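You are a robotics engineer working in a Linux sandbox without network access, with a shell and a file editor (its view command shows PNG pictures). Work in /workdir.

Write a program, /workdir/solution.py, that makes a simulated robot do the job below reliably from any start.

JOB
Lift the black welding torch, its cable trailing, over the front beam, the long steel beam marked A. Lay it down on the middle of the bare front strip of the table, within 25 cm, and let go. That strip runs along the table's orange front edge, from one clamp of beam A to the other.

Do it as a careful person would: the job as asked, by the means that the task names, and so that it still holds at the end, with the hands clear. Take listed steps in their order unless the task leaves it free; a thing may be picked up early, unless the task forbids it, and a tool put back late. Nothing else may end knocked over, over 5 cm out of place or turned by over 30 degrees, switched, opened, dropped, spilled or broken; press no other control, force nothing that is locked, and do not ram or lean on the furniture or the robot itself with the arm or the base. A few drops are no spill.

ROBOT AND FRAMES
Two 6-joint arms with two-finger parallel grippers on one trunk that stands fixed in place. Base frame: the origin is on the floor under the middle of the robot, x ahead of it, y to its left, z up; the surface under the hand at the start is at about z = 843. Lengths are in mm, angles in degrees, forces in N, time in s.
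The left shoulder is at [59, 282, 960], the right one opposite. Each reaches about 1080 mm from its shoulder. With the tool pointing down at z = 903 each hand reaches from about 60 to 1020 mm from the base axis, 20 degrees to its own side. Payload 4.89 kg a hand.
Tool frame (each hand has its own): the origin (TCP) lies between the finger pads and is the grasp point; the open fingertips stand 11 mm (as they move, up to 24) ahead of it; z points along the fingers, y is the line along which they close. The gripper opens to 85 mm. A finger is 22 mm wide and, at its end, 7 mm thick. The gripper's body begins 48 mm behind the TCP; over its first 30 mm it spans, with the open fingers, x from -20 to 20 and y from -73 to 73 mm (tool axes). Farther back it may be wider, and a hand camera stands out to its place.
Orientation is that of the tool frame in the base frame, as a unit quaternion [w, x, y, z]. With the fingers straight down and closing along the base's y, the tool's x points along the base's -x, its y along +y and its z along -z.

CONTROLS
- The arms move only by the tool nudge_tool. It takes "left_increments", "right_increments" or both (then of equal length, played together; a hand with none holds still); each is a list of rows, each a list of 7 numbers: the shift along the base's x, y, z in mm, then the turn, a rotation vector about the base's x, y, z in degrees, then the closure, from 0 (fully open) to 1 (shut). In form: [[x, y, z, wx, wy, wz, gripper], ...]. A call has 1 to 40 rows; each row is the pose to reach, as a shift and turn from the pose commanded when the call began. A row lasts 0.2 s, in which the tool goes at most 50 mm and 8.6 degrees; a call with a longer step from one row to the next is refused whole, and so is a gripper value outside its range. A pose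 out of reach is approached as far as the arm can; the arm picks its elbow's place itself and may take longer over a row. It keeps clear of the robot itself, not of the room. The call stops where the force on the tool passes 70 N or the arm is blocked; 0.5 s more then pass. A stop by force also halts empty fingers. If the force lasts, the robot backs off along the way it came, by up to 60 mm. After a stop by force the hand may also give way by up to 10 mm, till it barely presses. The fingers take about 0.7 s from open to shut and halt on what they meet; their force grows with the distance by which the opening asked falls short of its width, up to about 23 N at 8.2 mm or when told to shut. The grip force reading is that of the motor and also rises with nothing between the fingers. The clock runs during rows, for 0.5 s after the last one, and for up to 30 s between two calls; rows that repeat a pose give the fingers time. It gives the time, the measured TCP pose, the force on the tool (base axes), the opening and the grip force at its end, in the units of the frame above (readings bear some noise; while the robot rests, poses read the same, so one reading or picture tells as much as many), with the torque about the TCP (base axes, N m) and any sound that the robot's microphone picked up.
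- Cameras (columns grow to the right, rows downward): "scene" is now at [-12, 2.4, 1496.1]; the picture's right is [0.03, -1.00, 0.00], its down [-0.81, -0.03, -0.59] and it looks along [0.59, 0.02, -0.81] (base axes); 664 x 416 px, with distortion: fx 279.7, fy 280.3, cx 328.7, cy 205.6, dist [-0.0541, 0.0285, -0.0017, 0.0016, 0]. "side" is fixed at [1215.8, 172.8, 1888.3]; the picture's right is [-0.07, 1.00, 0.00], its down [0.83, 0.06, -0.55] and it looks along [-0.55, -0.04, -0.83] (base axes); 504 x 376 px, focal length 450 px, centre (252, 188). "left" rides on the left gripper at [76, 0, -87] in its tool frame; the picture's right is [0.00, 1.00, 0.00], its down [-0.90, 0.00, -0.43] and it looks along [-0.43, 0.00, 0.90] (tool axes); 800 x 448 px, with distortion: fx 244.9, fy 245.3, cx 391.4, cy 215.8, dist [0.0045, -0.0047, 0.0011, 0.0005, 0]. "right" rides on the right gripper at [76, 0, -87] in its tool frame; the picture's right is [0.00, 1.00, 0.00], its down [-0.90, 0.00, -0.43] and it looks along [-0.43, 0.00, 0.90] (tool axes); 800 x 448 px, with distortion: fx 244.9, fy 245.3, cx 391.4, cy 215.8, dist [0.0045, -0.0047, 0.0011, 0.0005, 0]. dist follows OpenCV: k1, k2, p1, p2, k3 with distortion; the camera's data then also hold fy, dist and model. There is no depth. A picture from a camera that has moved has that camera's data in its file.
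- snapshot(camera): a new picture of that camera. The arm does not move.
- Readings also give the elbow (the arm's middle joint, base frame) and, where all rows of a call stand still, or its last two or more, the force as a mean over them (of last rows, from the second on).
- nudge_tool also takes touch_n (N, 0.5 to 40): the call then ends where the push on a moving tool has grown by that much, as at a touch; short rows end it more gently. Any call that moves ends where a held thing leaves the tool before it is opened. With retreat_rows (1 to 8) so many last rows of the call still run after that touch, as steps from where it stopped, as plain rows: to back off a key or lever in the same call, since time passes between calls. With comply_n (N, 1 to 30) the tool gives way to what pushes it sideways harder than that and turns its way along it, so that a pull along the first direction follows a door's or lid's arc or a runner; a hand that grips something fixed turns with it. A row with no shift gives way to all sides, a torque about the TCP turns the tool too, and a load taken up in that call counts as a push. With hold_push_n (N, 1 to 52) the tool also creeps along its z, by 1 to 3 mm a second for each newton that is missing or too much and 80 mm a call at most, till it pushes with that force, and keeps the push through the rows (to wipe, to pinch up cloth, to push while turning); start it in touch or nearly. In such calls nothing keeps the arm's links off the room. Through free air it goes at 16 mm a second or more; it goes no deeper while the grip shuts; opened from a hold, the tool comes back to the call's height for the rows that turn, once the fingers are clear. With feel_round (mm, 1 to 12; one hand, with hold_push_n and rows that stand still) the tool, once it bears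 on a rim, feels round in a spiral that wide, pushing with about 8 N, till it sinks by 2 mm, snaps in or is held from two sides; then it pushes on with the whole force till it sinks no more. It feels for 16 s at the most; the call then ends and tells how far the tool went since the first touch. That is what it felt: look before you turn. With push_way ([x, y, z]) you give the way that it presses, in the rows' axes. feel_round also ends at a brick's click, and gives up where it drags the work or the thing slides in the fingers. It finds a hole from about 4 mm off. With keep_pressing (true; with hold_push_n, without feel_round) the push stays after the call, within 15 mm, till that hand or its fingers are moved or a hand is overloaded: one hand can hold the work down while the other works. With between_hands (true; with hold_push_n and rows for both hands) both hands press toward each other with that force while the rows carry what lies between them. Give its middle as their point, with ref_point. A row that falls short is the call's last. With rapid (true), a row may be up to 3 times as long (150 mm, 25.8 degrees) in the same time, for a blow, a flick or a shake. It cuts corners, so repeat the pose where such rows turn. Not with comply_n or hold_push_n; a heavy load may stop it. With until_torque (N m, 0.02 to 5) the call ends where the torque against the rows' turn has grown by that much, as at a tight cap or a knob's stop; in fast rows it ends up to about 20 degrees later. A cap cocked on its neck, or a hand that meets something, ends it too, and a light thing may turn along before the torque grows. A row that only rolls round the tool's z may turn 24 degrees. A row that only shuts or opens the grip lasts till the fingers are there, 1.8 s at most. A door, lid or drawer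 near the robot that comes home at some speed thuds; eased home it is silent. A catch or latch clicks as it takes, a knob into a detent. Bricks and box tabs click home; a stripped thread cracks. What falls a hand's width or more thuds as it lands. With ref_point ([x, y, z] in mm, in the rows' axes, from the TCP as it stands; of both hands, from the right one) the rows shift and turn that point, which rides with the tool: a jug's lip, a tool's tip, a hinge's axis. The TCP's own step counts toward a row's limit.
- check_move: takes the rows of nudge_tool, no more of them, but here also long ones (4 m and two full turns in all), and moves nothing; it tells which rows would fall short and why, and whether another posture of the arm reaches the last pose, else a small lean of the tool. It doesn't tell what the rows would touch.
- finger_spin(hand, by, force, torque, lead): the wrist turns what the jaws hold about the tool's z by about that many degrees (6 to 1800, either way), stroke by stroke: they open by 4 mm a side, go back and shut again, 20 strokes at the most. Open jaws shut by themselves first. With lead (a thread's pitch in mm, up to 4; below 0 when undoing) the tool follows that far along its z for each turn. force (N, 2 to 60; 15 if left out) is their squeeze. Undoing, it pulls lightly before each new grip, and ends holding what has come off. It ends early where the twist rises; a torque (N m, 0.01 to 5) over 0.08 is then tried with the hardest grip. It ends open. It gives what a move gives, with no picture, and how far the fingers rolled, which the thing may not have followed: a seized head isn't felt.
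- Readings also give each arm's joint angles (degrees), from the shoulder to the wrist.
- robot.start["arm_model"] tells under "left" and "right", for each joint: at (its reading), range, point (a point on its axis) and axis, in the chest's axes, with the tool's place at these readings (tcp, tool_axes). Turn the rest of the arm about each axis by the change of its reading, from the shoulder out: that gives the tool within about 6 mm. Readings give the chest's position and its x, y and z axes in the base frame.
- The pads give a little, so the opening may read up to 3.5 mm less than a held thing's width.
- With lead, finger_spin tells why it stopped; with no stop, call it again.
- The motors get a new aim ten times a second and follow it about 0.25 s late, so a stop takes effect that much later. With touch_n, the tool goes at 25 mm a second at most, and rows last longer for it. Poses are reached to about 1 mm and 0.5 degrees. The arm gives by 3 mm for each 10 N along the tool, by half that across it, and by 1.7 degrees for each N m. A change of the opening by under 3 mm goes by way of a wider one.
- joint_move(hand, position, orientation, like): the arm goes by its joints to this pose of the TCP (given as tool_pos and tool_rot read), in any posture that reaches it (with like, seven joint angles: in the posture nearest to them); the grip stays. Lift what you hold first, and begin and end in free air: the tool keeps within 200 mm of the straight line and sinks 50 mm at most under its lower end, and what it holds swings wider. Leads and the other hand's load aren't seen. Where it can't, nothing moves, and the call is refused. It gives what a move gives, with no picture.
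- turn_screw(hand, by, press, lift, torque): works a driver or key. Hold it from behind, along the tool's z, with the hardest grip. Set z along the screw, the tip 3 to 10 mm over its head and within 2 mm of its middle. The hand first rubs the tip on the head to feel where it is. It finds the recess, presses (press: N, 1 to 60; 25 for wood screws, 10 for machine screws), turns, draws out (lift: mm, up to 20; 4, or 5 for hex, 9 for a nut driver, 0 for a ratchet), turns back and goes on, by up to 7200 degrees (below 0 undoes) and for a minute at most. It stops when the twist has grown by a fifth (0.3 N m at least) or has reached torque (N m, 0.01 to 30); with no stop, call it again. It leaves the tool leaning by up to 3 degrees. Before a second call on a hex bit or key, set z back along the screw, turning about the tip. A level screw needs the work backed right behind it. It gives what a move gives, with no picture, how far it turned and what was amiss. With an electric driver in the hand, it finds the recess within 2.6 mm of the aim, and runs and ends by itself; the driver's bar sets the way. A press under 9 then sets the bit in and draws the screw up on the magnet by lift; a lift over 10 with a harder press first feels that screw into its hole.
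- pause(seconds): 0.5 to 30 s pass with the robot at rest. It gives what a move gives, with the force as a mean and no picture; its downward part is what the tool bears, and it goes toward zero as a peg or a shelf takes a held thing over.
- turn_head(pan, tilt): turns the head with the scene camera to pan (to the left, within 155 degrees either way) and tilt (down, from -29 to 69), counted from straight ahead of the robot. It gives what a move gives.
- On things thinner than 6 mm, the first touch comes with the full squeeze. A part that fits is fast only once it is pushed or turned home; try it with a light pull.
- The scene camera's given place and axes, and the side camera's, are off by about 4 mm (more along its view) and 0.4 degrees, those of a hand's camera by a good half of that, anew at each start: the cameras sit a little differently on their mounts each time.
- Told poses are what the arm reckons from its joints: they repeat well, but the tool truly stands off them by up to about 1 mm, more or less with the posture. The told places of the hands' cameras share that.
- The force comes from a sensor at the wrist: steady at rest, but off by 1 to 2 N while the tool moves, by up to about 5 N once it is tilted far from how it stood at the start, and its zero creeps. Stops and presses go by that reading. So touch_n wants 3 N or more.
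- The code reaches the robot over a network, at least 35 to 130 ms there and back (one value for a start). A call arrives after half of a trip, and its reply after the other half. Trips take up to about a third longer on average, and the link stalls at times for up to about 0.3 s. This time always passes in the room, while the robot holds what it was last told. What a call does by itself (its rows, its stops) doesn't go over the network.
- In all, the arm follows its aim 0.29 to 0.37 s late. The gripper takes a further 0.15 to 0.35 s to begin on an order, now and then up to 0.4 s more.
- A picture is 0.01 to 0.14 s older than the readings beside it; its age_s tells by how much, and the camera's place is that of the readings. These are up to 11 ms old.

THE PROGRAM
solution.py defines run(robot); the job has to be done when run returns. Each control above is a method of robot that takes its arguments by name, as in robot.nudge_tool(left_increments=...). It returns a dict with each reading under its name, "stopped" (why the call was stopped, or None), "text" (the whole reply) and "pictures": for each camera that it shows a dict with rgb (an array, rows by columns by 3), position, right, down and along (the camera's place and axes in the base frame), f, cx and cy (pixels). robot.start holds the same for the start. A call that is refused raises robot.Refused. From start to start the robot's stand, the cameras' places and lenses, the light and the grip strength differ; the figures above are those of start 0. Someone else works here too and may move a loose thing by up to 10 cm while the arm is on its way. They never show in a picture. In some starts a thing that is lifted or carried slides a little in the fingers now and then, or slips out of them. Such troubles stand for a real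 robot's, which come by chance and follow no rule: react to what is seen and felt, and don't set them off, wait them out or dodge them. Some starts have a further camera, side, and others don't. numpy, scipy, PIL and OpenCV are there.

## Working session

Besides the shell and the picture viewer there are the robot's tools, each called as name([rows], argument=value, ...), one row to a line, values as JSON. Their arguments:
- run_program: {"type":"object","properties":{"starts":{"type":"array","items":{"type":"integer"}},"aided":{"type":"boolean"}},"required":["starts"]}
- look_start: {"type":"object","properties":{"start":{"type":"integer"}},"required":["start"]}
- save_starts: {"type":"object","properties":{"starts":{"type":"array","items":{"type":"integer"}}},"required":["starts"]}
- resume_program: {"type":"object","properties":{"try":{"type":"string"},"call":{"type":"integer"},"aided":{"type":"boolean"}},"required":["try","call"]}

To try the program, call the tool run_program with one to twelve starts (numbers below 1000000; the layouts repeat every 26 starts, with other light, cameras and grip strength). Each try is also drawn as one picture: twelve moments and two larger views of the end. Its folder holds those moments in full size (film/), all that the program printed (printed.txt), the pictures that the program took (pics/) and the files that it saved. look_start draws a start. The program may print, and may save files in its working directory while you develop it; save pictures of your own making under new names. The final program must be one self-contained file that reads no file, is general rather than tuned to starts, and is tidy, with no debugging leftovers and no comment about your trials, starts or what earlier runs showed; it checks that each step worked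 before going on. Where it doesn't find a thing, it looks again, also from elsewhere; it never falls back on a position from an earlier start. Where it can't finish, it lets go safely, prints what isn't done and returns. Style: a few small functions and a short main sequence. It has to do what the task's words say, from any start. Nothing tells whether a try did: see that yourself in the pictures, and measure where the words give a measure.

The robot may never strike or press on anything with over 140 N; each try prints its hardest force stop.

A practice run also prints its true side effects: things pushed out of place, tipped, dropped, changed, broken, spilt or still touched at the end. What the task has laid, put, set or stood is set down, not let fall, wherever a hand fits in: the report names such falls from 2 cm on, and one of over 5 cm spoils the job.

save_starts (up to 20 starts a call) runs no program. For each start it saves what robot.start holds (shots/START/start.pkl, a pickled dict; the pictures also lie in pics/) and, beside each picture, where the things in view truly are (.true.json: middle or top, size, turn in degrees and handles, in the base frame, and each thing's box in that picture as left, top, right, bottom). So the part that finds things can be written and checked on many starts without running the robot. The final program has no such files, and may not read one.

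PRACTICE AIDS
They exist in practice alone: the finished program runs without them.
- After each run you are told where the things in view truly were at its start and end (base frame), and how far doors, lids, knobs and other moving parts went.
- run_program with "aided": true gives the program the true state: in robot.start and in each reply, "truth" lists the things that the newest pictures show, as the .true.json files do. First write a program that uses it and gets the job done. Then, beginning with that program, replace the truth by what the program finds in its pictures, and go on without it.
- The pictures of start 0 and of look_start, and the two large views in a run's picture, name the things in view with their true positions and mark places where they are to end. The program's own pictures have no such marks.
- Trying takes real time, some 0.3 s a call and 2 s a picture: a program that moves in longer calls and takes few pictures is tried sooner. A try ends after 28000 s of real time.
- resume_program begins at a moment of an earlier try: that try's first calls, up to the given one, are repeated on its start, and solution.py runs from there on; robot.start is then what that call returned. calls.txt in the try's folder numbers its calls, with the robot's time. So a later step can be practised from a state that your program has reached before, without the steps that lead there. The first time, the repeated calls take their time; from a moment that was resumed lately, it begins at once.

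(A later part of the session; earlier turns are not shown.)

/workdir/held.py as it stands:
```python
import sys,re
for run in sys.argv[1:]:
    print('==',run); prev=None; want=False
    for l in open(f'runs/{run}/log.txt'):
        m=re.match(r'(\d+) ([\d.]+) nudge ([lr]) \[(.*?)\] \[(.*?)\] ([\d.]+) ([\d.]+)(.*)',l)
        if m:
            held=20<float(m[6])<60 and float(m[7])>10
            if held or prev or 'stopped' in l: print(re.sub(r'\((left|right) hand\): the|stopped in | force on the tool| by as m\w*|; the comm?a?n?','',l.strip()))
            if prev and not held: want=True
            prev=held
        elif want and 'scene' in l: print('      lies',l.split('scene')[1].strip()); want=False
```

```bash
cd /workdir; python held.py 014_start14 | head -8; cp main.py solution.py; python -m pyflakes solution.py 2>&1 | head; wc -l solution.py; awk 'length>120' solution.py; sed -n '1,45p;255,520p' solution.py
```

```text
== 014_start14
48 65.4 nudge l [760.0, 32.3, 872.1] [-3.0, 1.14, 5.5] 44.0 41.9
49 66.8 nudge l [761.0, 32.6, 888.0] [0.7, 0.7, -10.3] 44.0 42.0
51 72.7 nudge l [722.1, 33.0, 992.9] [2.5, 0.8, -10.6] 44.0 41.7
53 76.6 nudge l [481.4, 34.9, 993.3] [3.0, 0.6, -10.2] 44.0 41.5
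55 78.9 nudge l [481.5, 34.6, 900.3] [1.6, 0.7, -9.1] 44.0 41.7
57 81.2 nudge l [381.4, 36.4, 899.9] [3.3, 0.6, -9.1] 44.0 41.9
59 83.2 nudge l [421.1, 34.8, 900.4] [0.6, -1.1, -6.6] 44.0 41.8
python3.13: No module named pyflakes
550 solution.py
"""Lift the welding torch over beam A and lay it on the middle of the table's front strip.

The torch is held by its grey block, ahead of the trigger. Its frame has the origin in the
middle of that block, x toward the nozzle and y toward the trigger. Units: mm, degrees, N.
"""
from collections import namedtuple
from functools import partial
from itertools import islice, product

import cv2
import numpy as np
from numpy.linalg import norm
from scipy.ndimage import uniform_filter1d
from scipy.optimize import minimize
from scipy.spatial.transform import Rotation
from scipy.stats import theilslopes

HANDS = {"left": 1, "right": -1}
UP = np.array([0.0, 0.0, 1.0])
DOWN = Rotation.from_euler("y", 180, degrees=True)

TABLE_Z = 843.0
BEAM_TOP, BEAM_WIDTH = TABLE_Z + 70, 50
BLOCK = 44                          # side of the torch's square grey block
REST_Z = TABLE_Z + BLOCK / 2        # height of the torch's axis on the table
CARRY_Z = BEAM_TOP + 80
BEAM_CLEARANCE = 90                 # kept from the beam's middle while rising and sinking
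SLACK = 40                          # extra cable drawn, so that it won't pull the torch back
GRIP_POINT, MIDDLE = np.array([[-3.0, 0, 0], [30, 0, 0]])
TRIGGER, NUT, TIP = np.array([[-69.0, 30, 0], [63, 0, 0], [236, 63, 0]])
WIDE, AJAR, SHUT = 85, 66, 0        # openings of the fingers
CELL = 2.0                          # resolution of views from above
ATTEMPTS = 12

Pose = namedtuple("Pose", "place turn")
Table = namedtuple("Table", "goal turn beam")  # turn: x across beam A, y along it
View = namedtuple("View", "camera hsv likeness")


class Trouble(Exception):
    """A step did not work."""


def require(condition, complaint):
    if not condition:

    best = np.zeros(6)
    for step in (-10, 5, -2):
        options = {"initial_simplex": np.vstack([best, best + step * np.eye(6)]), "xatol": 0.5, "fatol": np.inf}
        best = minimize(lambda q: -agreement(views, pose(q)), best, method="Nelder-Mead", options=options).x
    return pose(best)


def torch_guesses(view):
    """Poses that put the trigger on an orange patch of the picture and the nut on a brass one."""
    grid, eye = work_area(REST_Z), view.camera["position"]
    depths = (eye[2] - np.arange(REST_Z, CARRY_Z - 30, 10))[:, None] / (eye[2] - REST_Z)
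    triggers, nuts = ([point for patch in blobs(likeness > 0.5, grid, 100, 4000)[:4]
                       for point in eye + depths * (patch.mean(axis=0) - eye)]
                      for likeness in sample(view.likeness, view.camera, grid)[:2])
    span = NUT - TRIGGER
    onto_span = about("z", -np.degrees(np.arctan2(span[1], span[0])))
    for trigger, nut in product(triggers, nuts):
        x, y, z = line = nut - trigger
        if abs(norm(line) - norm(span)) < 14 and abs(z) < 75:
            yaw, pitch = np.degrees([np.arctan2(y, x), -np.arcsin(z / norm(line))])
            for roll in (-30, 0, 45, 90, 135, 180):
                turn = about("ZYX", [yaw, pitch, roll]) * onto_span
                yield Pose(nut - turn.apply(NUT), turn)


def see_torch(views):
    """The torch's pose, or None if the pictures don't show it."""
    guesses = [guess for view in views for guess in torch_guesses(view)]
    if not guesses:
        return None
    score = partial(agreement, views)
    torch = fit_torch(views, max(guesses, key=score))
    rolled = [fit_torch(views, Pose(torch.place, torch.turn * about("x", roll))) for roll in (-30, 30)]
    torch = max(torch, *rolled, key=score)
    return torch if shows_torch(views, torch) else None


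# The robot

class Rig:
    """The robot's controls together with its latest readings."""

    def __init__(self, robot):
        self.robot, self.now = robot, robot.start
        self.zero = dict.fromkeys(HANDS, 0.0)

    def tool(self, hand):
        w, x, y, z = self.now[f"{hand}_tool_rot"]
        return Pose(np.array(self.now[f"{hand}_tool_pos"], float), Rotation.from_quat([x, y, z, w]))

    def opening(self, hand):
        return self.now[f"{hand}_opening"]

    def load(self, hand):
        """The weight that the hand bears."""
        return -self.now[f"{hand}_wrist_force"][2] - self.zero[hand]

    def tare(self, hand):
        self.zero[hand] += self.load(hand)

    def look(self, camera):
        return make_view(self.robot.snapshot(camera=camera)["pictures"][camera])

    def way(self, hand, target):
        tool = self.tool(hand)
        return np.r_[target.place - tool.place, (target.turn * tool.turn.inv()).as_rotvec(degrees=True)]

    def reaches(self, hand, *targets):
        rows = [[*self.way(hand, target).tolist(), 0] for target in targets]
        return "would fall short" not in self.robot.check_move(**{f"{hand}_increments": rows})["text"]

    def move(self, targets, opening, stride=30, **options):
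        """Ease the hands to their poses, by about stride mm a row; tell if nothing stopped them."""
        ways = {hand: self.way(hand, target) for hand, target in targets.items()}
        count = min(40, 2 + int(max(max(norm(w[:3]) / stride, norm(w[3:]) / 5) for w in ways.values())))
        shares = [t * t * (3 - 2 * t) for t in np.arange(1, count + 1) / count]
        rows = {f"{hand}_increments": [[*(share * way).tolist(), 1 - opening / WIDE] for share in shares]
                for hand, way in ways.items()}
        self.now = self.robot.nudge_tool(**rows, **options)
        return not self.now["stopped"]

    def fingers(self, hand, opening):
        self.now = self.robot.nudge_tool(**{f"{hand}_increments": [[0] * 6 + [1 - opening / WIDE]] * 3})

    def survey(self, ahead, apart):
        """Pictures from both hands, held high above the table."""
        stands = {hand: Pose(np.array([ahead, side * apart, TABLE_Z + 355]), DOWN) for hand, side in HANDS.items()}
        require(self.move(stands, WIDE), "the arms were stopped on their way to look")
        return [self.look(hand) for hand in HANDS]


# The steps of the job

def find_table(rig):
    """The middle of the front strip, from the orange edge and the two clamps on beam A."""
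    for ahead, apart, pan, tilt in ((620, 380, 0, 50), (520, 480, 10, 60), (720, 480, -10, 42)):
        views = rig.survey(ahead, apart)
        rig.robot.turn_head(pan=pan, tilt=tilt)
        edge = see_edge(rig.look("scene"))
        if edge is None:
            continue
        left, right = (see_clamp(view, edge, side) for view, side in zip(views, HANDS.values()))
        if left is not None and right is not None:
            beam, across = (left + right) / 2, edge.turn.apply([1, 0, 0])
            if abs((left - right) @ across) < 40:
                depth = (beam - edge.place) @ across - BEAM_WIDTH / 2
                middle = beam - across * (depth + BEAM_WIDTH) / 2
                return Table(at_height(middle, REST_Z), edge.turn, beam)
    raise Trouble("the table's front edge and the clamps of beam A were not found")


def find_torch(rig, likely_x):
    """Look for the torch where it is likely to be, then from other places."""
    for stand in ((np.clip(likely_x - 130, 460, 640), 380), (500, 280), (720, 280), (600, 240), (400, 380)):
        torch = see_torch(rig.survey(*stand) + [rig.look("scene")])
        if torch:
            return torch
    raise Trouble("the torch was not found")


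def grips(torch, table):
    """Tool poses on the block that keep the hand off table and beam, the squarest and deepest first."""
    place, tops = torch.place + torch.turn.apply(GRIP_POINT), faces(torch)
    if lies_flat(torch):
        place, tops = at_height(place, REST_Z), [about("z", yaw_of(torch.turn))]
    offsets = sorted(product(range(-32, 33, 8), (-6, 0, 6), (4, 10, 16, 21)), key=partial(norm, ord=1))
    for top, (lean, aside, back) in product(tops, offsets):
        turn = top * about("x", lean) * DOWN
        tool = Pose(place + turn.apply([0, aside, -back]), turn)
        width = abs(about("x", lean).apply(BLOCK * UP)).sum() + 2 * abs(aside)
        behind, _, above = from_beam(tool, HAND_OUTLINE, table)
        ground = np.where(abs(behind) < BEAM_WIDTH / 2 + 2, 0, TABLE_Z - BEAM_TOP)
        if width < AJAR - 4 and turn.apply(UP)[2] < -0.6 and np.all(above > ground + 1):
            yield tool


def reachable_grips(rig, hand, torch, table):
    return (tool for tool in grips(torch, table) if rig.reaches(hand, backed(tool, 55), tool))


def plan_grip(rig, torch, table):
    """The nearest hand that reaches a grip on the torch, and that grip."""
    for hand in sorted(HANDS, key=lambda hand: -HANDS[hand] * torch.place[1]):
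        for tool in reachable_grips(rig, hand, torch, table):
            return hand, tool
    raise Trouble("no hand can get round the torch where it lies")


def descend(rig, hand, tool):
    """Lower the open fingers to this grip by feel; tell if they got there untouched."""
    if rig.move({hand: backed(tool, 55)}, AJAR) and rig.move({hand: tool}, AJAR, 8, touch_n=8):
        return True
    rig.move({hand: backed(tool, 55)}, AJAR)
    return False


def holds_block(rig, hand):
    return BLOCK - 5 < rig.opening(hand) < BLOCK + 14


def grasp(rig, hand, tool, table):
    """Look again from above and from close by, then shut on the block; give its pose in the tool frame."""
    require(rig.move({hand: backed(tool, 120)}, AJAR), "the hand was stopped on its way to the torch")
    torch = see_torch([rig.look(camera) for camera in (*HANDS, "scene")])
    require(torch and norm(torch.place - tool.place) < 40, "the torch is not where it was seen")
    require(any(descend(rig, hand, tool) for tool in islice(reachable_grips(rig, hand, torch, table), 8)),
            "the fingers found no way down beside the block")
    views, tool = [rig.look(hand)], rig.tool(hand)
    torch = fit_torch(views, torch)
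    miss = tool.turn.inv().apply(torch.place + torch.turn.apply(GRIP_POINT) - tool.place)
    require(shows_torch(views, torch) and norm(miss[:2]) < 15 and miss[2] < 30,
            "the block is not between the fingers")
    require(rig.move({hand: shifted(tool, tool.turn.apply([miss[0], 0, 0]))}, AJAR, touch_n=8),
            "the fingers met something beside the block")
    rig.fingers(hand, SHUT)
    require(holds_block(rig, hand), "the fingers did not shut on the block")
    return compose(inverse(rig.tool(hand)), torch)


def unhook(rig, hand, held, table):
    """If the nozzle lies where it could catch under the beam, slide the torch parallel to it and clear."""
    tool = rig.tool(hand)
    torch = compose(tool, held)
    (block, tip), _, above = from_beam(torch, [GRIP_POINT, TIP], table)
    side = np.sign(block)
    if above.max() < -20 and side * tip < BEAM_CLEARANCE:
        tool = Pose(tool.place + 2 * UP, about("z", -skew(torch, table)) * tool.turn)
        tip, _, _ = from_beam(compose(tool, held), TIP, table)
        away = table.turn.apply([side * max(0, BEAM_WIDTH - side * tip), 0, 0])
        require(rig.move({hand: shifted(tool, away)}, SHUT, 8, touch_n=20), "the nozzle is stuck at the beam")


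def haul(rig, hand, held, target, **options):
    """Move, then feel and see that the block is still held; give its new pose in the tool frame."""
    require(rig.move({hand: target}, SHUT, 20, **options), f"the carry ended early: {rig.now['stopped']}")
    require(rig.load(hand) > 3 and holds_block(rig, hand), "the torch is no longer held by its block")
    views, tool = [rig.look(hand)], rig.tool(hand)
    torch = fit_torch(views, compose(tool, held))
    held = compose(inverse(tool), torch)
    require(shows_torch(views, torch) and abs(held.place[0]) < 20, "the torch slid too far in the fingers")
    return held


def levelled(held, place, heading):
    """A tool pose that points the torch this way, tilted to make up for any droop in the fingers."""
    droop = np.clip(-np.degrees(np.arcsin(held.turn.apply([1, 0, 0])[2])), -25, 25)
    return Pose(place, heading * DOWN * about("y", droop if abs(droop) > 5 else 0))


def carry(rig, hand, held, table):
    """Take the torch over the beam, bring it down once it is past, and go on low to the goal."""
    held = haul(rig, hand, held, shifted(rig.tool(hand), 20 * UP))
    tool = rig.tool(hand)
    torch = compose(tool, held)
    heading = about("z", yaw_of(torch.turn))
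    lengthwise = about("z", -skew(torch, table)) * heading
    forward = table.turn.apply([-1, 0, 0])
    goal = table.goal + lengthwise.apply(GRIP_POINT - MIDDLE) + 35 * UP
    route = [goal + SLACK * forward, goal]
    behind, _, _ = from_beam(torch, [*CORNERS, TIP], table)
    if behind.max() > -BEAM_WIDTH / 2:
        height = max(CARRY_Z, tool.place[2] + 25)
        before = tool.place + max(0, behind.min() - BEAM_CLEARANCE) * forward
        past = goal + ((table.beam - goal) @ forward + BEAM_CLEARANCE) * forward
        held = haul(rig, hand, held, levelled(held, at_height(before, height), heading), touch_n=10)
        route = [at_height(past, height), past, *route]
    for place in route:
        held = haul(rig, hand, held, levelled(held, place, lengthwise))


def bears_weight(rig, hand):
    return rig.load(hand) > 2 and 5 < rig.opening(hand) < AJAR - 4


def set_down(rig, hand):
    """Lower what is held, if anything, until it touches and then until its weight is off the hand."""
    tool = rig.tool(hand)
    if bears_weight(rig, hand):
        rig.move({hand: Pose(at_height(tool.place, REST_Z), tool.turn)}, SHUT, 4, touch_n=8)
    for _ in range(60):
        if not bears_weight(rig, hand):
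            break
        rig.move({hand: shifted(rig.tool(hand), -2 * UP)}, SHUT)


def let_go(rig, hand):
    """Open the fingers and take the hand up."""
    rig.fingers(hand, AJAR)
    rig.move({hand: backed(rig.tool(hand), 60)}, AJAR, 12)
    tool = rig.tool(hand)
    rig.move({hand: Pose(at_height(tool.place, CARRY_Z + 70), tool.turn)}, AJAR)


def lay_torch(rig, hand, tool, table):
    """One attempt, which always ends with the hand empty and up; tell if every step of it worked."""
    rig.tare(hand)
    try:
        held = grasp(rig, hand, tool, table)
        unhook(rig, hand, held, table)
        carry(rig, hand, held, table)
        set_down(rig, hand)
        require(holds_block(rig, hand) and not bears_weight(rig, hand), "the torch was not set down")
        return True
    except (Trouble, rig.robot.Refused) as trouble:
        print(f"Setback: {trouble}")
```

run_program(starts=[101,102,103,104,105,106,107,108,109,110,111,112])

```text
start 101: the program ran to its end; ended at 56 s after 41 calls; force stops 0; side effects: none; picture: runs/015_start101/film.png
truly, at the start (base frame, mm): welding torch middle [724.0, 64.0, 865.0], turned -145.0 degrees; fixture table front strip top [418.0, 80.0, 843.0], turned -90.0 degrees; steel beam middle [575.0, 135.0, 888.0], turned -90.0 degrees; short square tube middle [780.0, -460.0, 878.0], turned -90.0 degrees; spattered gas nozzle middle [707.0, 250.0, 865.0], turned -145.0 degrees; torch trigger middle [721.0, -27.0, 865.0], turned to -0.0 degrees (shut 0.0, open 9.0); front right clamp arm middle [530.0, -630.0, 951.0], turned to -0.4 degrees (shut -6.0, open 95.0); middle right clamp arm middle [780.0, -674.0, 949.0], turned to -0.7 degrees (shut -6.0, open 95.0)
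truly, at the end (base frame, mm): welding torch middle [393.0, 56.0, 865.0], turned -143.0 degrees; fixture table front strip top [418.0, 80.0, 843.0], turned -90.0 degrees; front right clamp arm middle [530.0, -630.0, 951.0], turned to -0.4 degrees (shut -6.0, open 95.0); spattered gas nozzle middle [369.0, 241.0, 866.0], turned -142.0 degrees; steel beam middle [575.0, 135.0, 888.0], turned -90.0 degrees
truly, parts that move: torch trigger turns from 0 (shut) to 9 (open) degrees: -0 at the start, -0 to -0 on the way, -0 at the end; front right clamp arm turns from -6 (shut) to 95 (open) degrees: -0.4 at the start, -0.4 to -0.4 on the way, -0.4 at the end; middle right clamp arm turns from -6 (shut) to 95 (open) degrees: -0.7 at the start, -0.7 to -0.7 on the way, -0.7 at the end; back centre clamp arm turns from -6 (shut) to 95 (open) degrees: -0.4 at the start, -0.4 to -0.4 on the way, -0.4 at the end
Done: the torch lies 4 mm from the middle of the strip.

start 102: the program ran to its end; ended at 57 s after 42 calls; force stops 0; side effects: none; picture: runs/015_start102/film.png
truly, at the start (base frame, mm): welding torch middle [724.0, 64.0, 865.0], turned -145.0 degrees; fixture table front strip top [418.0, 80.0, 843.0], turned -90.0 degrees; spattered gas nozzle middle [707.0, 250.0, 865.0], turned -145.0 degrees; steel beam middle [575.0, 135.0, 888.0], turned -90.0 degrees; torch trigger middle [721.0, -27.0, 865.0], turned to -0.0 degrees (shut 0.0, open 9.0); short square tube middle [780.0, -460.0, 878.0], turned -90.0 degrees; wire brush middle [865.0, 80.0, 863.0], turned -88.0 degrees; back centre clamp arm middle [995.0, 170.0, 951.0], turned to -0.4 degrees (shut -6.0, open 95.0); steel beam middle [950.0, 80.0, 888.0], turned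 -90.0 degrees; tee joint test piece middle [850.0, 550.0, 865.0], turned -87.0 degrees; front right clamp arm middle [530.0, -630.0, 951.0], turned to -0.4 degrees (shut -6.0, open 95.0)
truly, at the end (base frame, mm): welding torch middle [396.0, 58.0, 865.0], turned -142.0 degrees; fixture table front strip top [418.0, 80.0, 843.0], turned -90.0 degrees; front right clamp arm middle [530.0, -630.0, 951.0], turned to -0.4 degrees (shut -6.0, open 95.0); spattered gas nozzle middle [371.0, 243.0, 865.0], turned -142.0 degrees; steel beam middle [575.0, 135.0, 888.0], turned -90.0 degrees
truly, parts that move: torch trigger turns from 0 (shut) to 9 (open) degrees: -0 at the start, -0 to -0 on the way, -0 at the end; back centre clamp arm turns from -6 (shut) to 95 (open) degrees: -0.4 at the start, -0.4 to -0.4 on the way, -0.4 at the end; front right clamp arm turns from -6 (shut) to 95 (open) degrees: -0.4 at the start, -0.4 to -0.4 on the way, -0.4 at the end; middle right clamp arm turns from -6 (shut) to 95 (open) degrees: -0.7 at the start, -0.7 to -0.7 on the way, -0.7 at the end
Done: the torch lies 3 mm from the middle of the strip.

start 103: the program ran to its end; ended at 58 s after 42 calls; force stops 0; side effects: none; picture: runs/015_start103/film.png
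truly, at the start (base frame, mm): welding torch middle [724.0, 64.0, 865.0], turned -145.0 degrees; fixture table front strip top [418.0, 80.0, 843.0], turned -90.0 degrees; steel beam middle [575.0, 135.0, 888.0], turned -90.0 degrees; spattered gas nozzle middle [707.0, 250.0, 865.0], turned -145.0 degrees; torch trigger middle [721.0, -27.0, 865.0], turned to -0.0 degrees (shut 0.0, open 9.0); short square tube middle [780.0, -460.0, 878.0], turned -90.0 degrees; front right clamp arm middle [530.0, -630.0, 951.0], turned to -0.4 degrees (shut -6.0, open 95.0)
truly, at the end (base frame, mm): welding torch middle [396.0, 57.0, 865.0], turned -144.0 degrees; fixture table front strip top [418.0, 80.0, 843.0], turned -90.0 degrees; front right clamp arm middle [530.0, -630.0, 951.0], turned to -0.4 degrees (shut -6.0, open 95.0); spattered gas nozzle middle [377.0, 242.0, 865.0], turned -144.0 degrees; steel beam middle [575.0, 135.0, 888.0], turned -90.0 degrees
truly, parts that move: torch trigger turns from 0 (shut) to 9 (open) degrees: -0 at the start, -0 to -0 on the way, -0 at the end; front right clamp arm turns from -6 (shut) to 95 (open) degrees: -0.4 at the start, -0.4 to -0.4 on the way, -0.4 at the end; middle right clamp arm turns from -6 (shut) to 95 (open) degrees: -0.7 at the start, -0.7 to -0.7 on the way, -0.7 at the end; back centre clamp arm turns from -6 (shut) to 95 (open) degrees: -0.4 at the start, -0.4 to -0.4 on the way, -0.4 at the end
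Done: the torch lies 5 mm from the middle of the strip.

start 104: the program ran to its end; ended at 56 s after 42 calls; force stops 0; side effects: none; picture: runs/015_start104/film.png
truly, at the start (base frame, mm): welding torch middle [774.0, 64.0, 865.0], turned -145.0 degrees; fixture table front strip top [468.0, 80.0, 843.0], turned -90.0 degrees; steel beam middle [625.0, 135.0, 888.0], turned -90.0 degrees; spattered gas nozzle middle [757.0, 250.0, 865.0], turned -145.0 degrees; torch trigger middle [771.0, -27.0, 865.0], turned to -0.0 degrees (shut 0.0, open 9.0)
truly, at the end (base frame, mm): welding torch middle [444.0, 68.0, 865.0], turned -145.0 degrees; fixture table front strip top [468.0, 80.0, 843.0], turned -90.0 degrees; spattered gas nozzle middle [429.0, 254.0, 865.0], turned -145.0 degrees; front right clamp arm middle [580.0, -630.0, 951.0], turned to -0.4 degrees (shut -6.0, open 95.0); steel beam middle [625.0, 135.0, 888.0], turned -90.0 degrees; front clamp lever middle [266.0, -484.0, 810.0], turned to 40.0 degrees (shut -40.0, open 40.0)
truly, parts that move: torch trigger turns from 0 (shut) to 9 (open) degrees: -0 at the start, -0 to -0 on the way, -0 at the end; front right clamp arm turns from -6 (shut) to 95 (open) degrees: -0.4 at the start, -0.4 to -0.4 on the way, -0.4 at the end; middle right clamp arm turns from -6 (shut) to 95 (open) degrees: -0.7 at the start, -0.7 to -0.7 on the way, -0.7 at the end; front left clamp arm turns from -6 (shut) to 95 (open) degrees: -0.4 at the start, -0.4 to -0.4 on the way, -0.4 at the end; back centre clamp arm turns from -6 (shut) to 95 (open) degrees: -0.4 at the start, -0.4 to -0.4 on the way, -0.4 at the end; front clamp lever turns from -40 (shut) to 40 (open) degrees: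 40 at the start, 40 to 40 on the way, 40 at the end
Done: the torch lies 2 mm from the middle of the strip.

start 105: the program ran to its end; ended at 57 s after 42 calls; force stops 0; side effects: none; picture: runs/015_start105/film.png
truly, at the start (base frame, mm): welding torch middle [724.0, 14.0, 865.0], turned -145.0 degrees; fixture table front strip top [418.0, 30.0, 843.0], turned -90.0 degrees; steel beam middle [575.0, 85.0, 888.0], turned -90.0 degrees; spattered gas nozzle middle [707.0, 200.0, 865.0], turned -145.0 degrees; short square tube middle [780.0, -510.0, 878.0], turned -90.0 degrees; front right clamp arm middle [530.0, -680.0, 951.0], turned to -0.4 degrees (shut -6.0, open 95.0); torch trigger middle [721.0, -77.0, 865.0], turned to -0.0 degrees (shut 0.0, open 9.0)
truly, at the end (base frame, mm): welding torch middle [394.0, 3.0, 865.0], turned -144.0 degrees; fixture table front strip top [418.0, 30.0, 843.0], turned -90.0 degrees; spattered gas nozzle middle [373.0, 188.0, 865.0], turned -144.0 degrees; front right clamp arm middle [530.0, -680.0, 951.0], turned to -0.4 degrees (shut -6.0, open 95.0); front left clamp arm middle [530.0, 700.0, 951.0], turned to -0.4 degrees (shut -6.0, open 95.0); steel beam middle [575.0, 85.0, 888.0], turned -90.0 degrees; torch trigger middle [394.0, -89.0, 865.0], turned to -0.0 degrees (shut 0.0, open 9.0)
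truly, parts that move: front right clamp arm turns from -6 (shut) to 95 (open) degrees: -0.4 at the start, -0.4 to -0.4 on the way, -0.4 at the end; torch trigger turns from 0 (shut) to 9 (open) degrees: -0 at the start, -0 to -0 on the way, -0 at the end; front left clamp arm turns from -6 (shut) to 95 (open) degrees: -0.4 at the start, -0.4 to -0.4 on the way, -0.4 at the end; back centre clamp arm turns from -6 (shut) to 95 (open) degrees: -0.4 at the start, -0.4 to -0.4 on the way, -0.4 at the end
Done: the torch lies 11 mm from the middle of the strip.

start 106: the program ran to its end; ended at 57 s after 42 calls; force stops 0; side effects: none; picture: runs/015_start106/film.png
truly, at the start (base frame, mm): welding torch middle [724.0, 64.0, 865.0], turned -145.0 degrees; fixture table front strip top [418.0, 80.0, 843.0], turned -90.0 degrees; spattered gas nozzle middle [707.0, 250.0, 865.0], turned -145.0 degrees; steel beam middle [575.0, 135.0, 888.0], turned -90.0 degrees; torch trigger middle [721.0, -27.0, 865.0], turned to -0.0 degrees (shut 0.0, open 9.0)
truly, at the end (base frame, mm): welding torch middle [392.0, 67.0, 865.0], turned -144.0 degrees; fixture table front strip top [418.0, 80.0, 843.0], turned -90.0 degrees; front right clamp arm middle [530.0, -630.0, 951.0], turned to -0.4 degrees (shut -6.0, open 95.0); spattered gas nozzle middle [373.0, 253.0, 865.0], turned -144.0 degrees; steel beam middle [575.0, 135.0, 888.0], turned -90.0 degrees
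truly, parts that move: torch trigger turns from 0 (shut) to 9 (open) degrees: -0 at the start, -0 to -0 on the way, -0 at the end; front right clamp arm turns from -6 (shut) to 95 (open) degrees: -0.4 at the start, -0.4 to -0.4 on the way, -0.4 at the end; middle right clamp arm turns from -6 (shut) to 95 (open) degrees: -0.7 at the start, -0.7 to -0.7 on the way, -0.7 at the end; back centre clamp arm turns from -6 (shut) to 95 (open) degrees: -0.4 at the start, -0.4 to -0.4 on the way, -0.4 at the end
Done: the torch lies 5 mm from the middle of the strip.

start 107: the program ran to its end; ended at 57 s after 42 calls; force stops 0; side effects: none; picture: runs/015_start107/film.png
truly, at the start (base frame, mm): welding torch middle [774.0, 64.0, 865.0], turned -145.0 degrees; fixture table front strip top [468.0, 80.0, 843.0], turned -90.0 degrees; steel beam middle [625.0, 135.0, 888.0], turned -90.0 degrees; spattered gas nozzle middle [757.0, 250.0, 865.0], turned -145.0 degrees; torch trigger middle [771.0, -27.0, 865.0], turned to -0.0 degrees (shut 0.0, open 9.0)
truly, at the end (base frame, mm): welding torch middle [444.0, 64.0, 865.0], turned -144.0 degrees; fixture table front strip top [468.0, 80.0, 843.0], turned -90.0 degrees; spattered gas nozzle middle [425.0, 249.0, 865.0], turned -144.0 degrees; front right clamp arm middle [580.0, -630.0, 951.0], turned to -0.4 degrees (shut -6.0, open 95.0); steel beam middle [625.0, 135.0, 888.0], turned -90.0 degrees; front clamp lever middle [266.0, -484.0, 810.0], turned to 40.0 degrees (shut -40.0, open 40.0)
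truly, parts that move: torch trigger turns from 0 (shut) to 9 (open) degrees: -0 at the start, -0 to -0 on the way, -0 at the end; front right clamp arm turns from -6 (shut) to 95 (open) degrees: -0.4 at the start, -0.4 to -0.4 on the way, -0.4 at the end; middle right clamp arm turns from -6 (shut) to 95 (open) degrees: -0.7 at the start, -0.7 to -0.7 on the way, -0.7 at the end; front left clamp arm turns from -6 (shut) to 95 (open) degrees: -0.4 at the start, -0.4 to -0.4 on the way, -0.4 at the end; back centre clamp arm turns from -6 (shut) to 95 (open) degrees: -0.4 at the start, -0.4 to -0.4 on the way, -0.4 at the end; front clamp lever turns from -40 (shut) to 40 (open) degrees: 40 at the start, 40 to 40 on the way, 40 at the end
Done: the torch lies 6 mm from the middle of the strip.

start 108: the program ran to its end; ended at 60 s after 42 calls; force stops 0; side effects: none; picture: runs/015_start108/film.png
truly, at the start (base frame, mm): welding torch middle [724.0, 14.0, 865.0], turned -145.0 degrees; fixture table front strip top [418.0, 30.0, 843.0], turned -90.0 degrees; spattered gas nozzle middle [707.0, 200.0, 865.0], turned -145.0 degrees; steel beam middle [575.0, 85.0, 888.0], turned -90.0 degrees; torch trigger middle [721.0, -77.0, 865.0], turned to -0.0 degrees (shut 0.0, open 9.0); short square tube middle [780.0, -510.0, 878.0], turned -90.0 degrees; tee joint test piece middle [850.0, 500.0, 865.0], turned -87.0 degrees
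truly, at the end (base frame, mm): welding torch middle [398.0, 3.0, 865.0], turned -144.0 degrees; fixture table front strip top [418.0, 30.0, 843.0], turned -90.0 degrees; spattered gas nozzle middle [378.0, 189.0, 865.0], turned -144.0 degrees; front right clamp arm middle [530.0, -680.0, 951.0], turned to -0.4 degrees (shut -6.0, open 95.0); front left clamp arm middle [530.0, 700.0, 951.0], turned to -0.4 degrees (shut -6.0, open 95.0); steel beam middle [575.0, 85.0, 888.0], turned -90.0 degrees; torch trigger middle [397.0, -88.0, 865.0], turned to -0.0 degrees (shut 0.0, open 9.0)
truly, parts that move: torch trigger turns from 0 (shut) to 9 (open) degrees: -0 at the start, -0 to -0 on the way, -0 at the end; front right clamp arm turns from -6 (shut) to 95 (open) degrees: -0.4 at the start, -0.4 to -0.4 on the way, -0.4 at the end; front left clamp arm turns from -6 (shut) to 95 (open) degrees: -0.4 at the start, -0.4 to -0.4 on the way, -0.4 at the end; back centre clamp arm turns from -6 (shut) to 95 (open) degrees: -0.4 at the start, -0.4 to -0.4 on the way, -0.4 at the end
Done: the torch lies 3 mm from the middle of the strip.

start 109: the program ran to its end; ended at 99 s after 66 calls; force stops 0; side effects: none; picture: runs/015_start109/film.png
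truly, at the start (base frame, mm): welding torch middle [724.0, 64.0, 865.0], turned -145.0 degrees; fixture table front strip top [418.0, 80.0, 843.0], turned -90.0 degrees; steel beam middle [575.0, 135.0, 888.0], turned -90.0 degrees; spattered gas nozzle middle [707.0, 250.0, 865.0], turned -145.0 degrees; torch trigger middle [721.0, -27.0, 865.0], turned to -0.0 degrees (shut 0.0, open 9.0); wire brush middle [865.0, 80.0, 863.0], turned -88.0 degrees
truly, at the end (base frame, mm): welding torch middle [399.0, 60.0, 865.0], turned -144.0 degrees; fixture table front strip top [418.0, 80.0, 843.0], turned -90.0 degrees; front right clamp arm middle [530.0, -630.0, 951.0], turned to -0.4 degrees (shut -6.0, open 95.0); spattered gas nozzle middle [379.0, 246.0, 865.0], turned -144.0 degrees; steel beam middle [575.0, 135.0, 888.0], turned -90.0 degrees
truly, parts that move: torch trigger turns from 0 (shut) to 9 (open) degrees: -0 at the start, -0 to -0 on the way, -0 at the end; front right clamp arm turns from -6 (shut) to 95 (open) degrees: -0.4 at the start, -0.4 to -0.4 on the way, -0.4 at the end; middle right clamp arm turns from -6 (shut) to 95 (open) degrees: -0.7 at the start, -0.7 to -0.7 on the way, -0.7 at the end; back centre clamp arm turns from -6 (shut) to 95 (open) degrees: -0.4 at the start, -0.4 to -0.4 on the way, -0.4 at the end
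Setback: the carry ended early: stopped in row 4 (left hand): the force on the tool changed by as much as was asked; the commanded pose now lies on the row's line, as far along as the tool got
Done: the torch lies 5 mm from the middle of the strip.

start 110: the program ran to its end; ended at 85 s after 64 calls; force stops 0; side effects: none; picture: runs/015_start110/film.png
truly, at the start (base frame, mm): welding torch middle [774.0, 64.0, 865.0], turned -145.0 degrees; fixture table front strip top [468.0, 80.0, 843.0], turned -90.0 degrees; steel beam middle [625.0, 135.0, 888.0], turned -90.0 degrees; spattered gas nozzle middle [757.0, 250.0, 865.0], turned -145.0 degrees; torch trigger middle [771.0, -27.0, 865.0], turned to -0.0 degrees (shut 0.0, open 9.0); short square tube middle [830.0, -460.0, 878.0], turned -90.0 degrees; front right clamp arm middle [580.0, -630.0, 951.0], turned to -0.4 degrees (shut -6.0, open 95.0)
truly, at the end (base frame, mm): welding torch middle [449.0, 59.0, 865.0], turned -145.0 degrees; fixture table front strip top [468.0, 80.0, 843.0], turned -90.0 degrees; spattered gas nozzle middle [432.0, 244.0, 866.0], turned -145.0 degrees; front right clamp arm middle [580.0, -630.0, 951.0], turned to -0.4 degrees (shut -6.0, open 95.0); steel beam middle [625.0, 135.0, 888.0], turned -90.0 degrees; front clamp lever middle [266.0, -484.0, 810.0], turned to 40.0 degrees (shut -40.0, open 40.0)
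truly, parts that move: torch trigger turns from 0 (shut) to 9 (open) degrees: -0 at the start, -0 to -0 on the way, -0 at the end; front right clamp arm turns from -6 (shut) to 95 (open) degrees: -0.4 at the start, -0.4 to -0.4 on the way, -0.4 at the end; middle right clamp arm turns from -6 (shut) to 95 (open) degrees: -0.7 at the start, -0.7 to -0.7 on the way, -0.7 at the end; front left clamp arm turns from -6 (shut) to 95 (open) degrees: -0.4 at the start, -0.4 to -0.4 on the way, -0.4 at the end; back centre clamp arm turns from -6 (shut) to 95 (open) degrees: -0.4 at the start, -0.4 to -0.4 on the way, -0.4 at the end; front clamp lever turns from -40 (shut) to 40 (open) degrees: 40 at the start, 40 to 40 on the way, 40 at the end
Setback: the carry ended early: stopped in row 3 (left hand): the force on the tool changed by as much as was asked; the commanded pose now lies on the row's line, as far along as the tool got
Done: the torch lies 4 mm from the middle of the strip.

start 111: the program ran to its end; ended at 57 s after 42 calls; force stops 0; side effects: none; picture: runs/015_start111/film.png
truly, at the start (base frame, mm): welding torch middle [724.0, 14.0, 865.0], turned -145.0 degrees; fixture table front strip top [418.0, 30.0, 843.0], turned -90.0 degrees; steel beam middle [575.0, 85.0, 888.0], turned -90.0 degrees; spattered gas nozzle middle [707.0, 200.0, 865.0], turned -145.0 degrees; torch trigger middle [721.0, -77.0, 865.0], turned to -0.0 degrees (shut 0.0, open 9.0); tee joint test piece middle [850.0, 500.0, 865.0], turned -87.0 degrees; wire brush middle [865.0, 30.0, 863.0], turned -88.0 degrees
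truly, at the end (base frame, mm): welding torch middle [396.0, 9.0, 865.0], turned -145.0 degrees; fixture table front strip top [418.0, 30.0, 843.0], turned -90.0 degrees; spattered gas nozzle middle [380.0, 195.0, 865.0], turned -145.0 degrees; front right clamp arm middle [530.0, -680.0, 951.0], turned to -0.4 degrees (shut -6.0, open 95.0); front left clamp arm middle [530.0, 700.0, 951.0], turned to -0.4 degrees (shut -6.0, open 95.0); steel beam middle [575.0, 85.0, 888.0], turned -90.0 degrees
truly, parts that move: torch trigger turns from 0 (shut) to 9 (open) degrees: -0 at the start, -0 to -0 on the way, -0 at the end; front right clamp arm turns from -6 (shut) to 95 (open) degrees: -0.4 at the start, -0.4 to -0.4 on the way, -0.4 at the end; front left clamp arm turns from -6 (shut) to 95 (open) degrees: -0.4 at the start, -0.4 to -0.4 on the way, -0.4 at the end; back centre clamp arm turns from -6 (shut) to 95 (open) degrees: -0.4 at the start, -0.4 to -0.4 on the way, -0.4 at the end
Done: the torch lies 5 mm from the middle of the strip.

start 112: the program ran to its end; ended at 58 s after 42 calls; force stops 0; side effects: none; picture: runs/015_start112/film.png
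truly, at the start (base frame, mm): welding torch middle [724.0, 64.0, 865.0], turned -145.0 degrees; fixture table front strip top [418.0, 80.0, 843.0], turned -90.0 degrees; spattered gas nozzle middle [707.0, 250.0, 865.0], turned -145.0 degrees; steel beam middle [575.0, 135.0, 888.0], turned -90.0 degrees; short square tube middle [780.0, -460.0, 878.0], turned -90.0 degrees; torch trigger middle [721.0, -27.0, 865.0], turned to -0.0 degrees (shut 0.0, open 9.0); front right clamp arm middle [530.0, -630.0, 951.0], turned to -0.4 degrees (shut -6.0, open 95.0); tee joint test piece middle [850.0, 550.0, 865.0], turned -87.0 degrees; front left clamp arm middle [530.0, 750.0, 951.0], turned to -0.4 degrees (shut -6.0, open 95.0)
truly, at the end (base frame, mm): welding torch middle [392.0, 53.0, 865.0], turned -144.0 degrees; fixture table front strip top [418.0, 80.0, 843.0], turned -90.0 degrees; front right clamp arm middle [530.0, -630.0, 951.0], turned to -0.4 degrees (shut -6.0, open 95.0); spattered gas nozzle middle [373.0, 239.0, 865.0], turned -144.0 degrees; steel beam middle [575.0, 135.0, 888.0], turned -90.0 degrees
truly, parts that move: torch trigger turns from 0 (shut) to 9 (open) degrees: -0 at the start, -0 to -0 on the way, -0 at the end; front right clamp arm turns from -6 (shut) to 95 (open) degrees: -0.4 at the start, -0.4 to -0.4 on the way, -0.4 at the end; front left clamp arm turns from -6 (shut) to 95 (open) degrees: -0.4 at the start, -0.4 to -0.4 on the way, -0.4 at the end; middle right clamp arm turns from -6 (shut) to 95 (open) degrees: -0.7 at the start, -0.7 to -0.7 on the way, -0.7 at the end; back centre clamp arm turns from -6 (shut) to 95 (open) degrees: -0.4 at the start, -0.4 to -0.4 on the way, -0.4 at the end
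Done: the torch lies 7 mm from the middle of the strip.
```

```bash
cd /workdir && cmp main.py solution.py && wc -l solution.py && ls runs | tail -15 && cat runs/015_start109/printed.txt && cat runs/015_start109/calls.txt | cut -c1-220 && cat runs/015_start110/printed.txt
```

```text
550 solution.py
013_start7
013_start9
014_start14
015_start101
015_start102
015_start103
015_start104
015_start105
015_start106
015_start107
015_start108
015_start109
015_start110
015_start111
015_start112
Setback: the carry ended early: stopped in row 4 (left hand): the force on the tool changed by as much as was asked; the commanded pose now lies on the row's line, as far along as the tool got
Done: the torch lies 5 mm from the middle of the strip.
1 2.8 s nudge_tool
2 2.9 s snapshot
3 3.1 s snapshot
4 4.4 s turn_head
5 4.5 s snapshot
6 5.8 s nudge_tool
7 6.0 s snapshot
8 6.1 s snapshot
9 6.3 s snapshot
10 7.6 s check_move
11 12.2 s nudge_tool
12 12.3 s snapshot
13 12.5 s snapshot
14 12.7 s snapshot
15 14.7 s check_move
16 16.3 s nudge_tool
17 19.5 s nudge_tool
18 19.6 s snapshot
19 21.2 s nudge_tool
20 23.2 s nudge_tool
21 24.6 s nudge_tool
22 24.7 s snapshot
23 27.5 s nudge_tool
24 31.1 s nudge_tool
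25 32.3 s nudge_tool
26 33.5 s nudge_tool
27 36.4 s nudge_tool
28 38.4 s nudge_tool
29 40.4 s nudge_tool
30 45.2 s nudge_tool
31 45.3 s snapshot
32 45.5 s snapshot
33 45.6 s snapshot
34 46.7 s check_move
35 51.5 s nudge_tool
36 51.6 s snapshot
37 51.8 s snapshot
38 51.9 s snapshot
39 54.2 s check_move
40 55.8 s nudge_tool
41 59.1 s nudge_tool
42 59.2 s snapshot
43 60.7 s nudge_tool
44 63.4 s nudge_tool
45 64.8 s nudge_tool
46 65.0 s snapshot
47 70.2 s nudge_tool
48 70.4 s snapshot
49 74.2 s nudge_tool
50 74.3 s snapshot
51 76.6 s nudge_tool
52 76.7 s snapshot
53 79.0 s nudge_tool
54 79.2 s snapshot
55 81.1 s nudge_tool
56 81.2 s snapshot
57 83.9 s nudge_tool
58 85.2 s nudge_tool
59 86.3 s nudge_tool
60 89.4 s nudge_tool
61 91.4 s nudge_tool
62 93.4 s nudge_tool
63 98.0 s nudge_tool
64 98.1 s snapshot
65 98.3 s snapshot
66 98.5 s snapshot
Setback: the carry ended early: stopped in row 3 (left hand): the force on the tool changed by as much as was asked; the commanded pose now lies on the row's line, as far along as the tool got
Done: the torch lies 4 mm from the middle of the strip.
```

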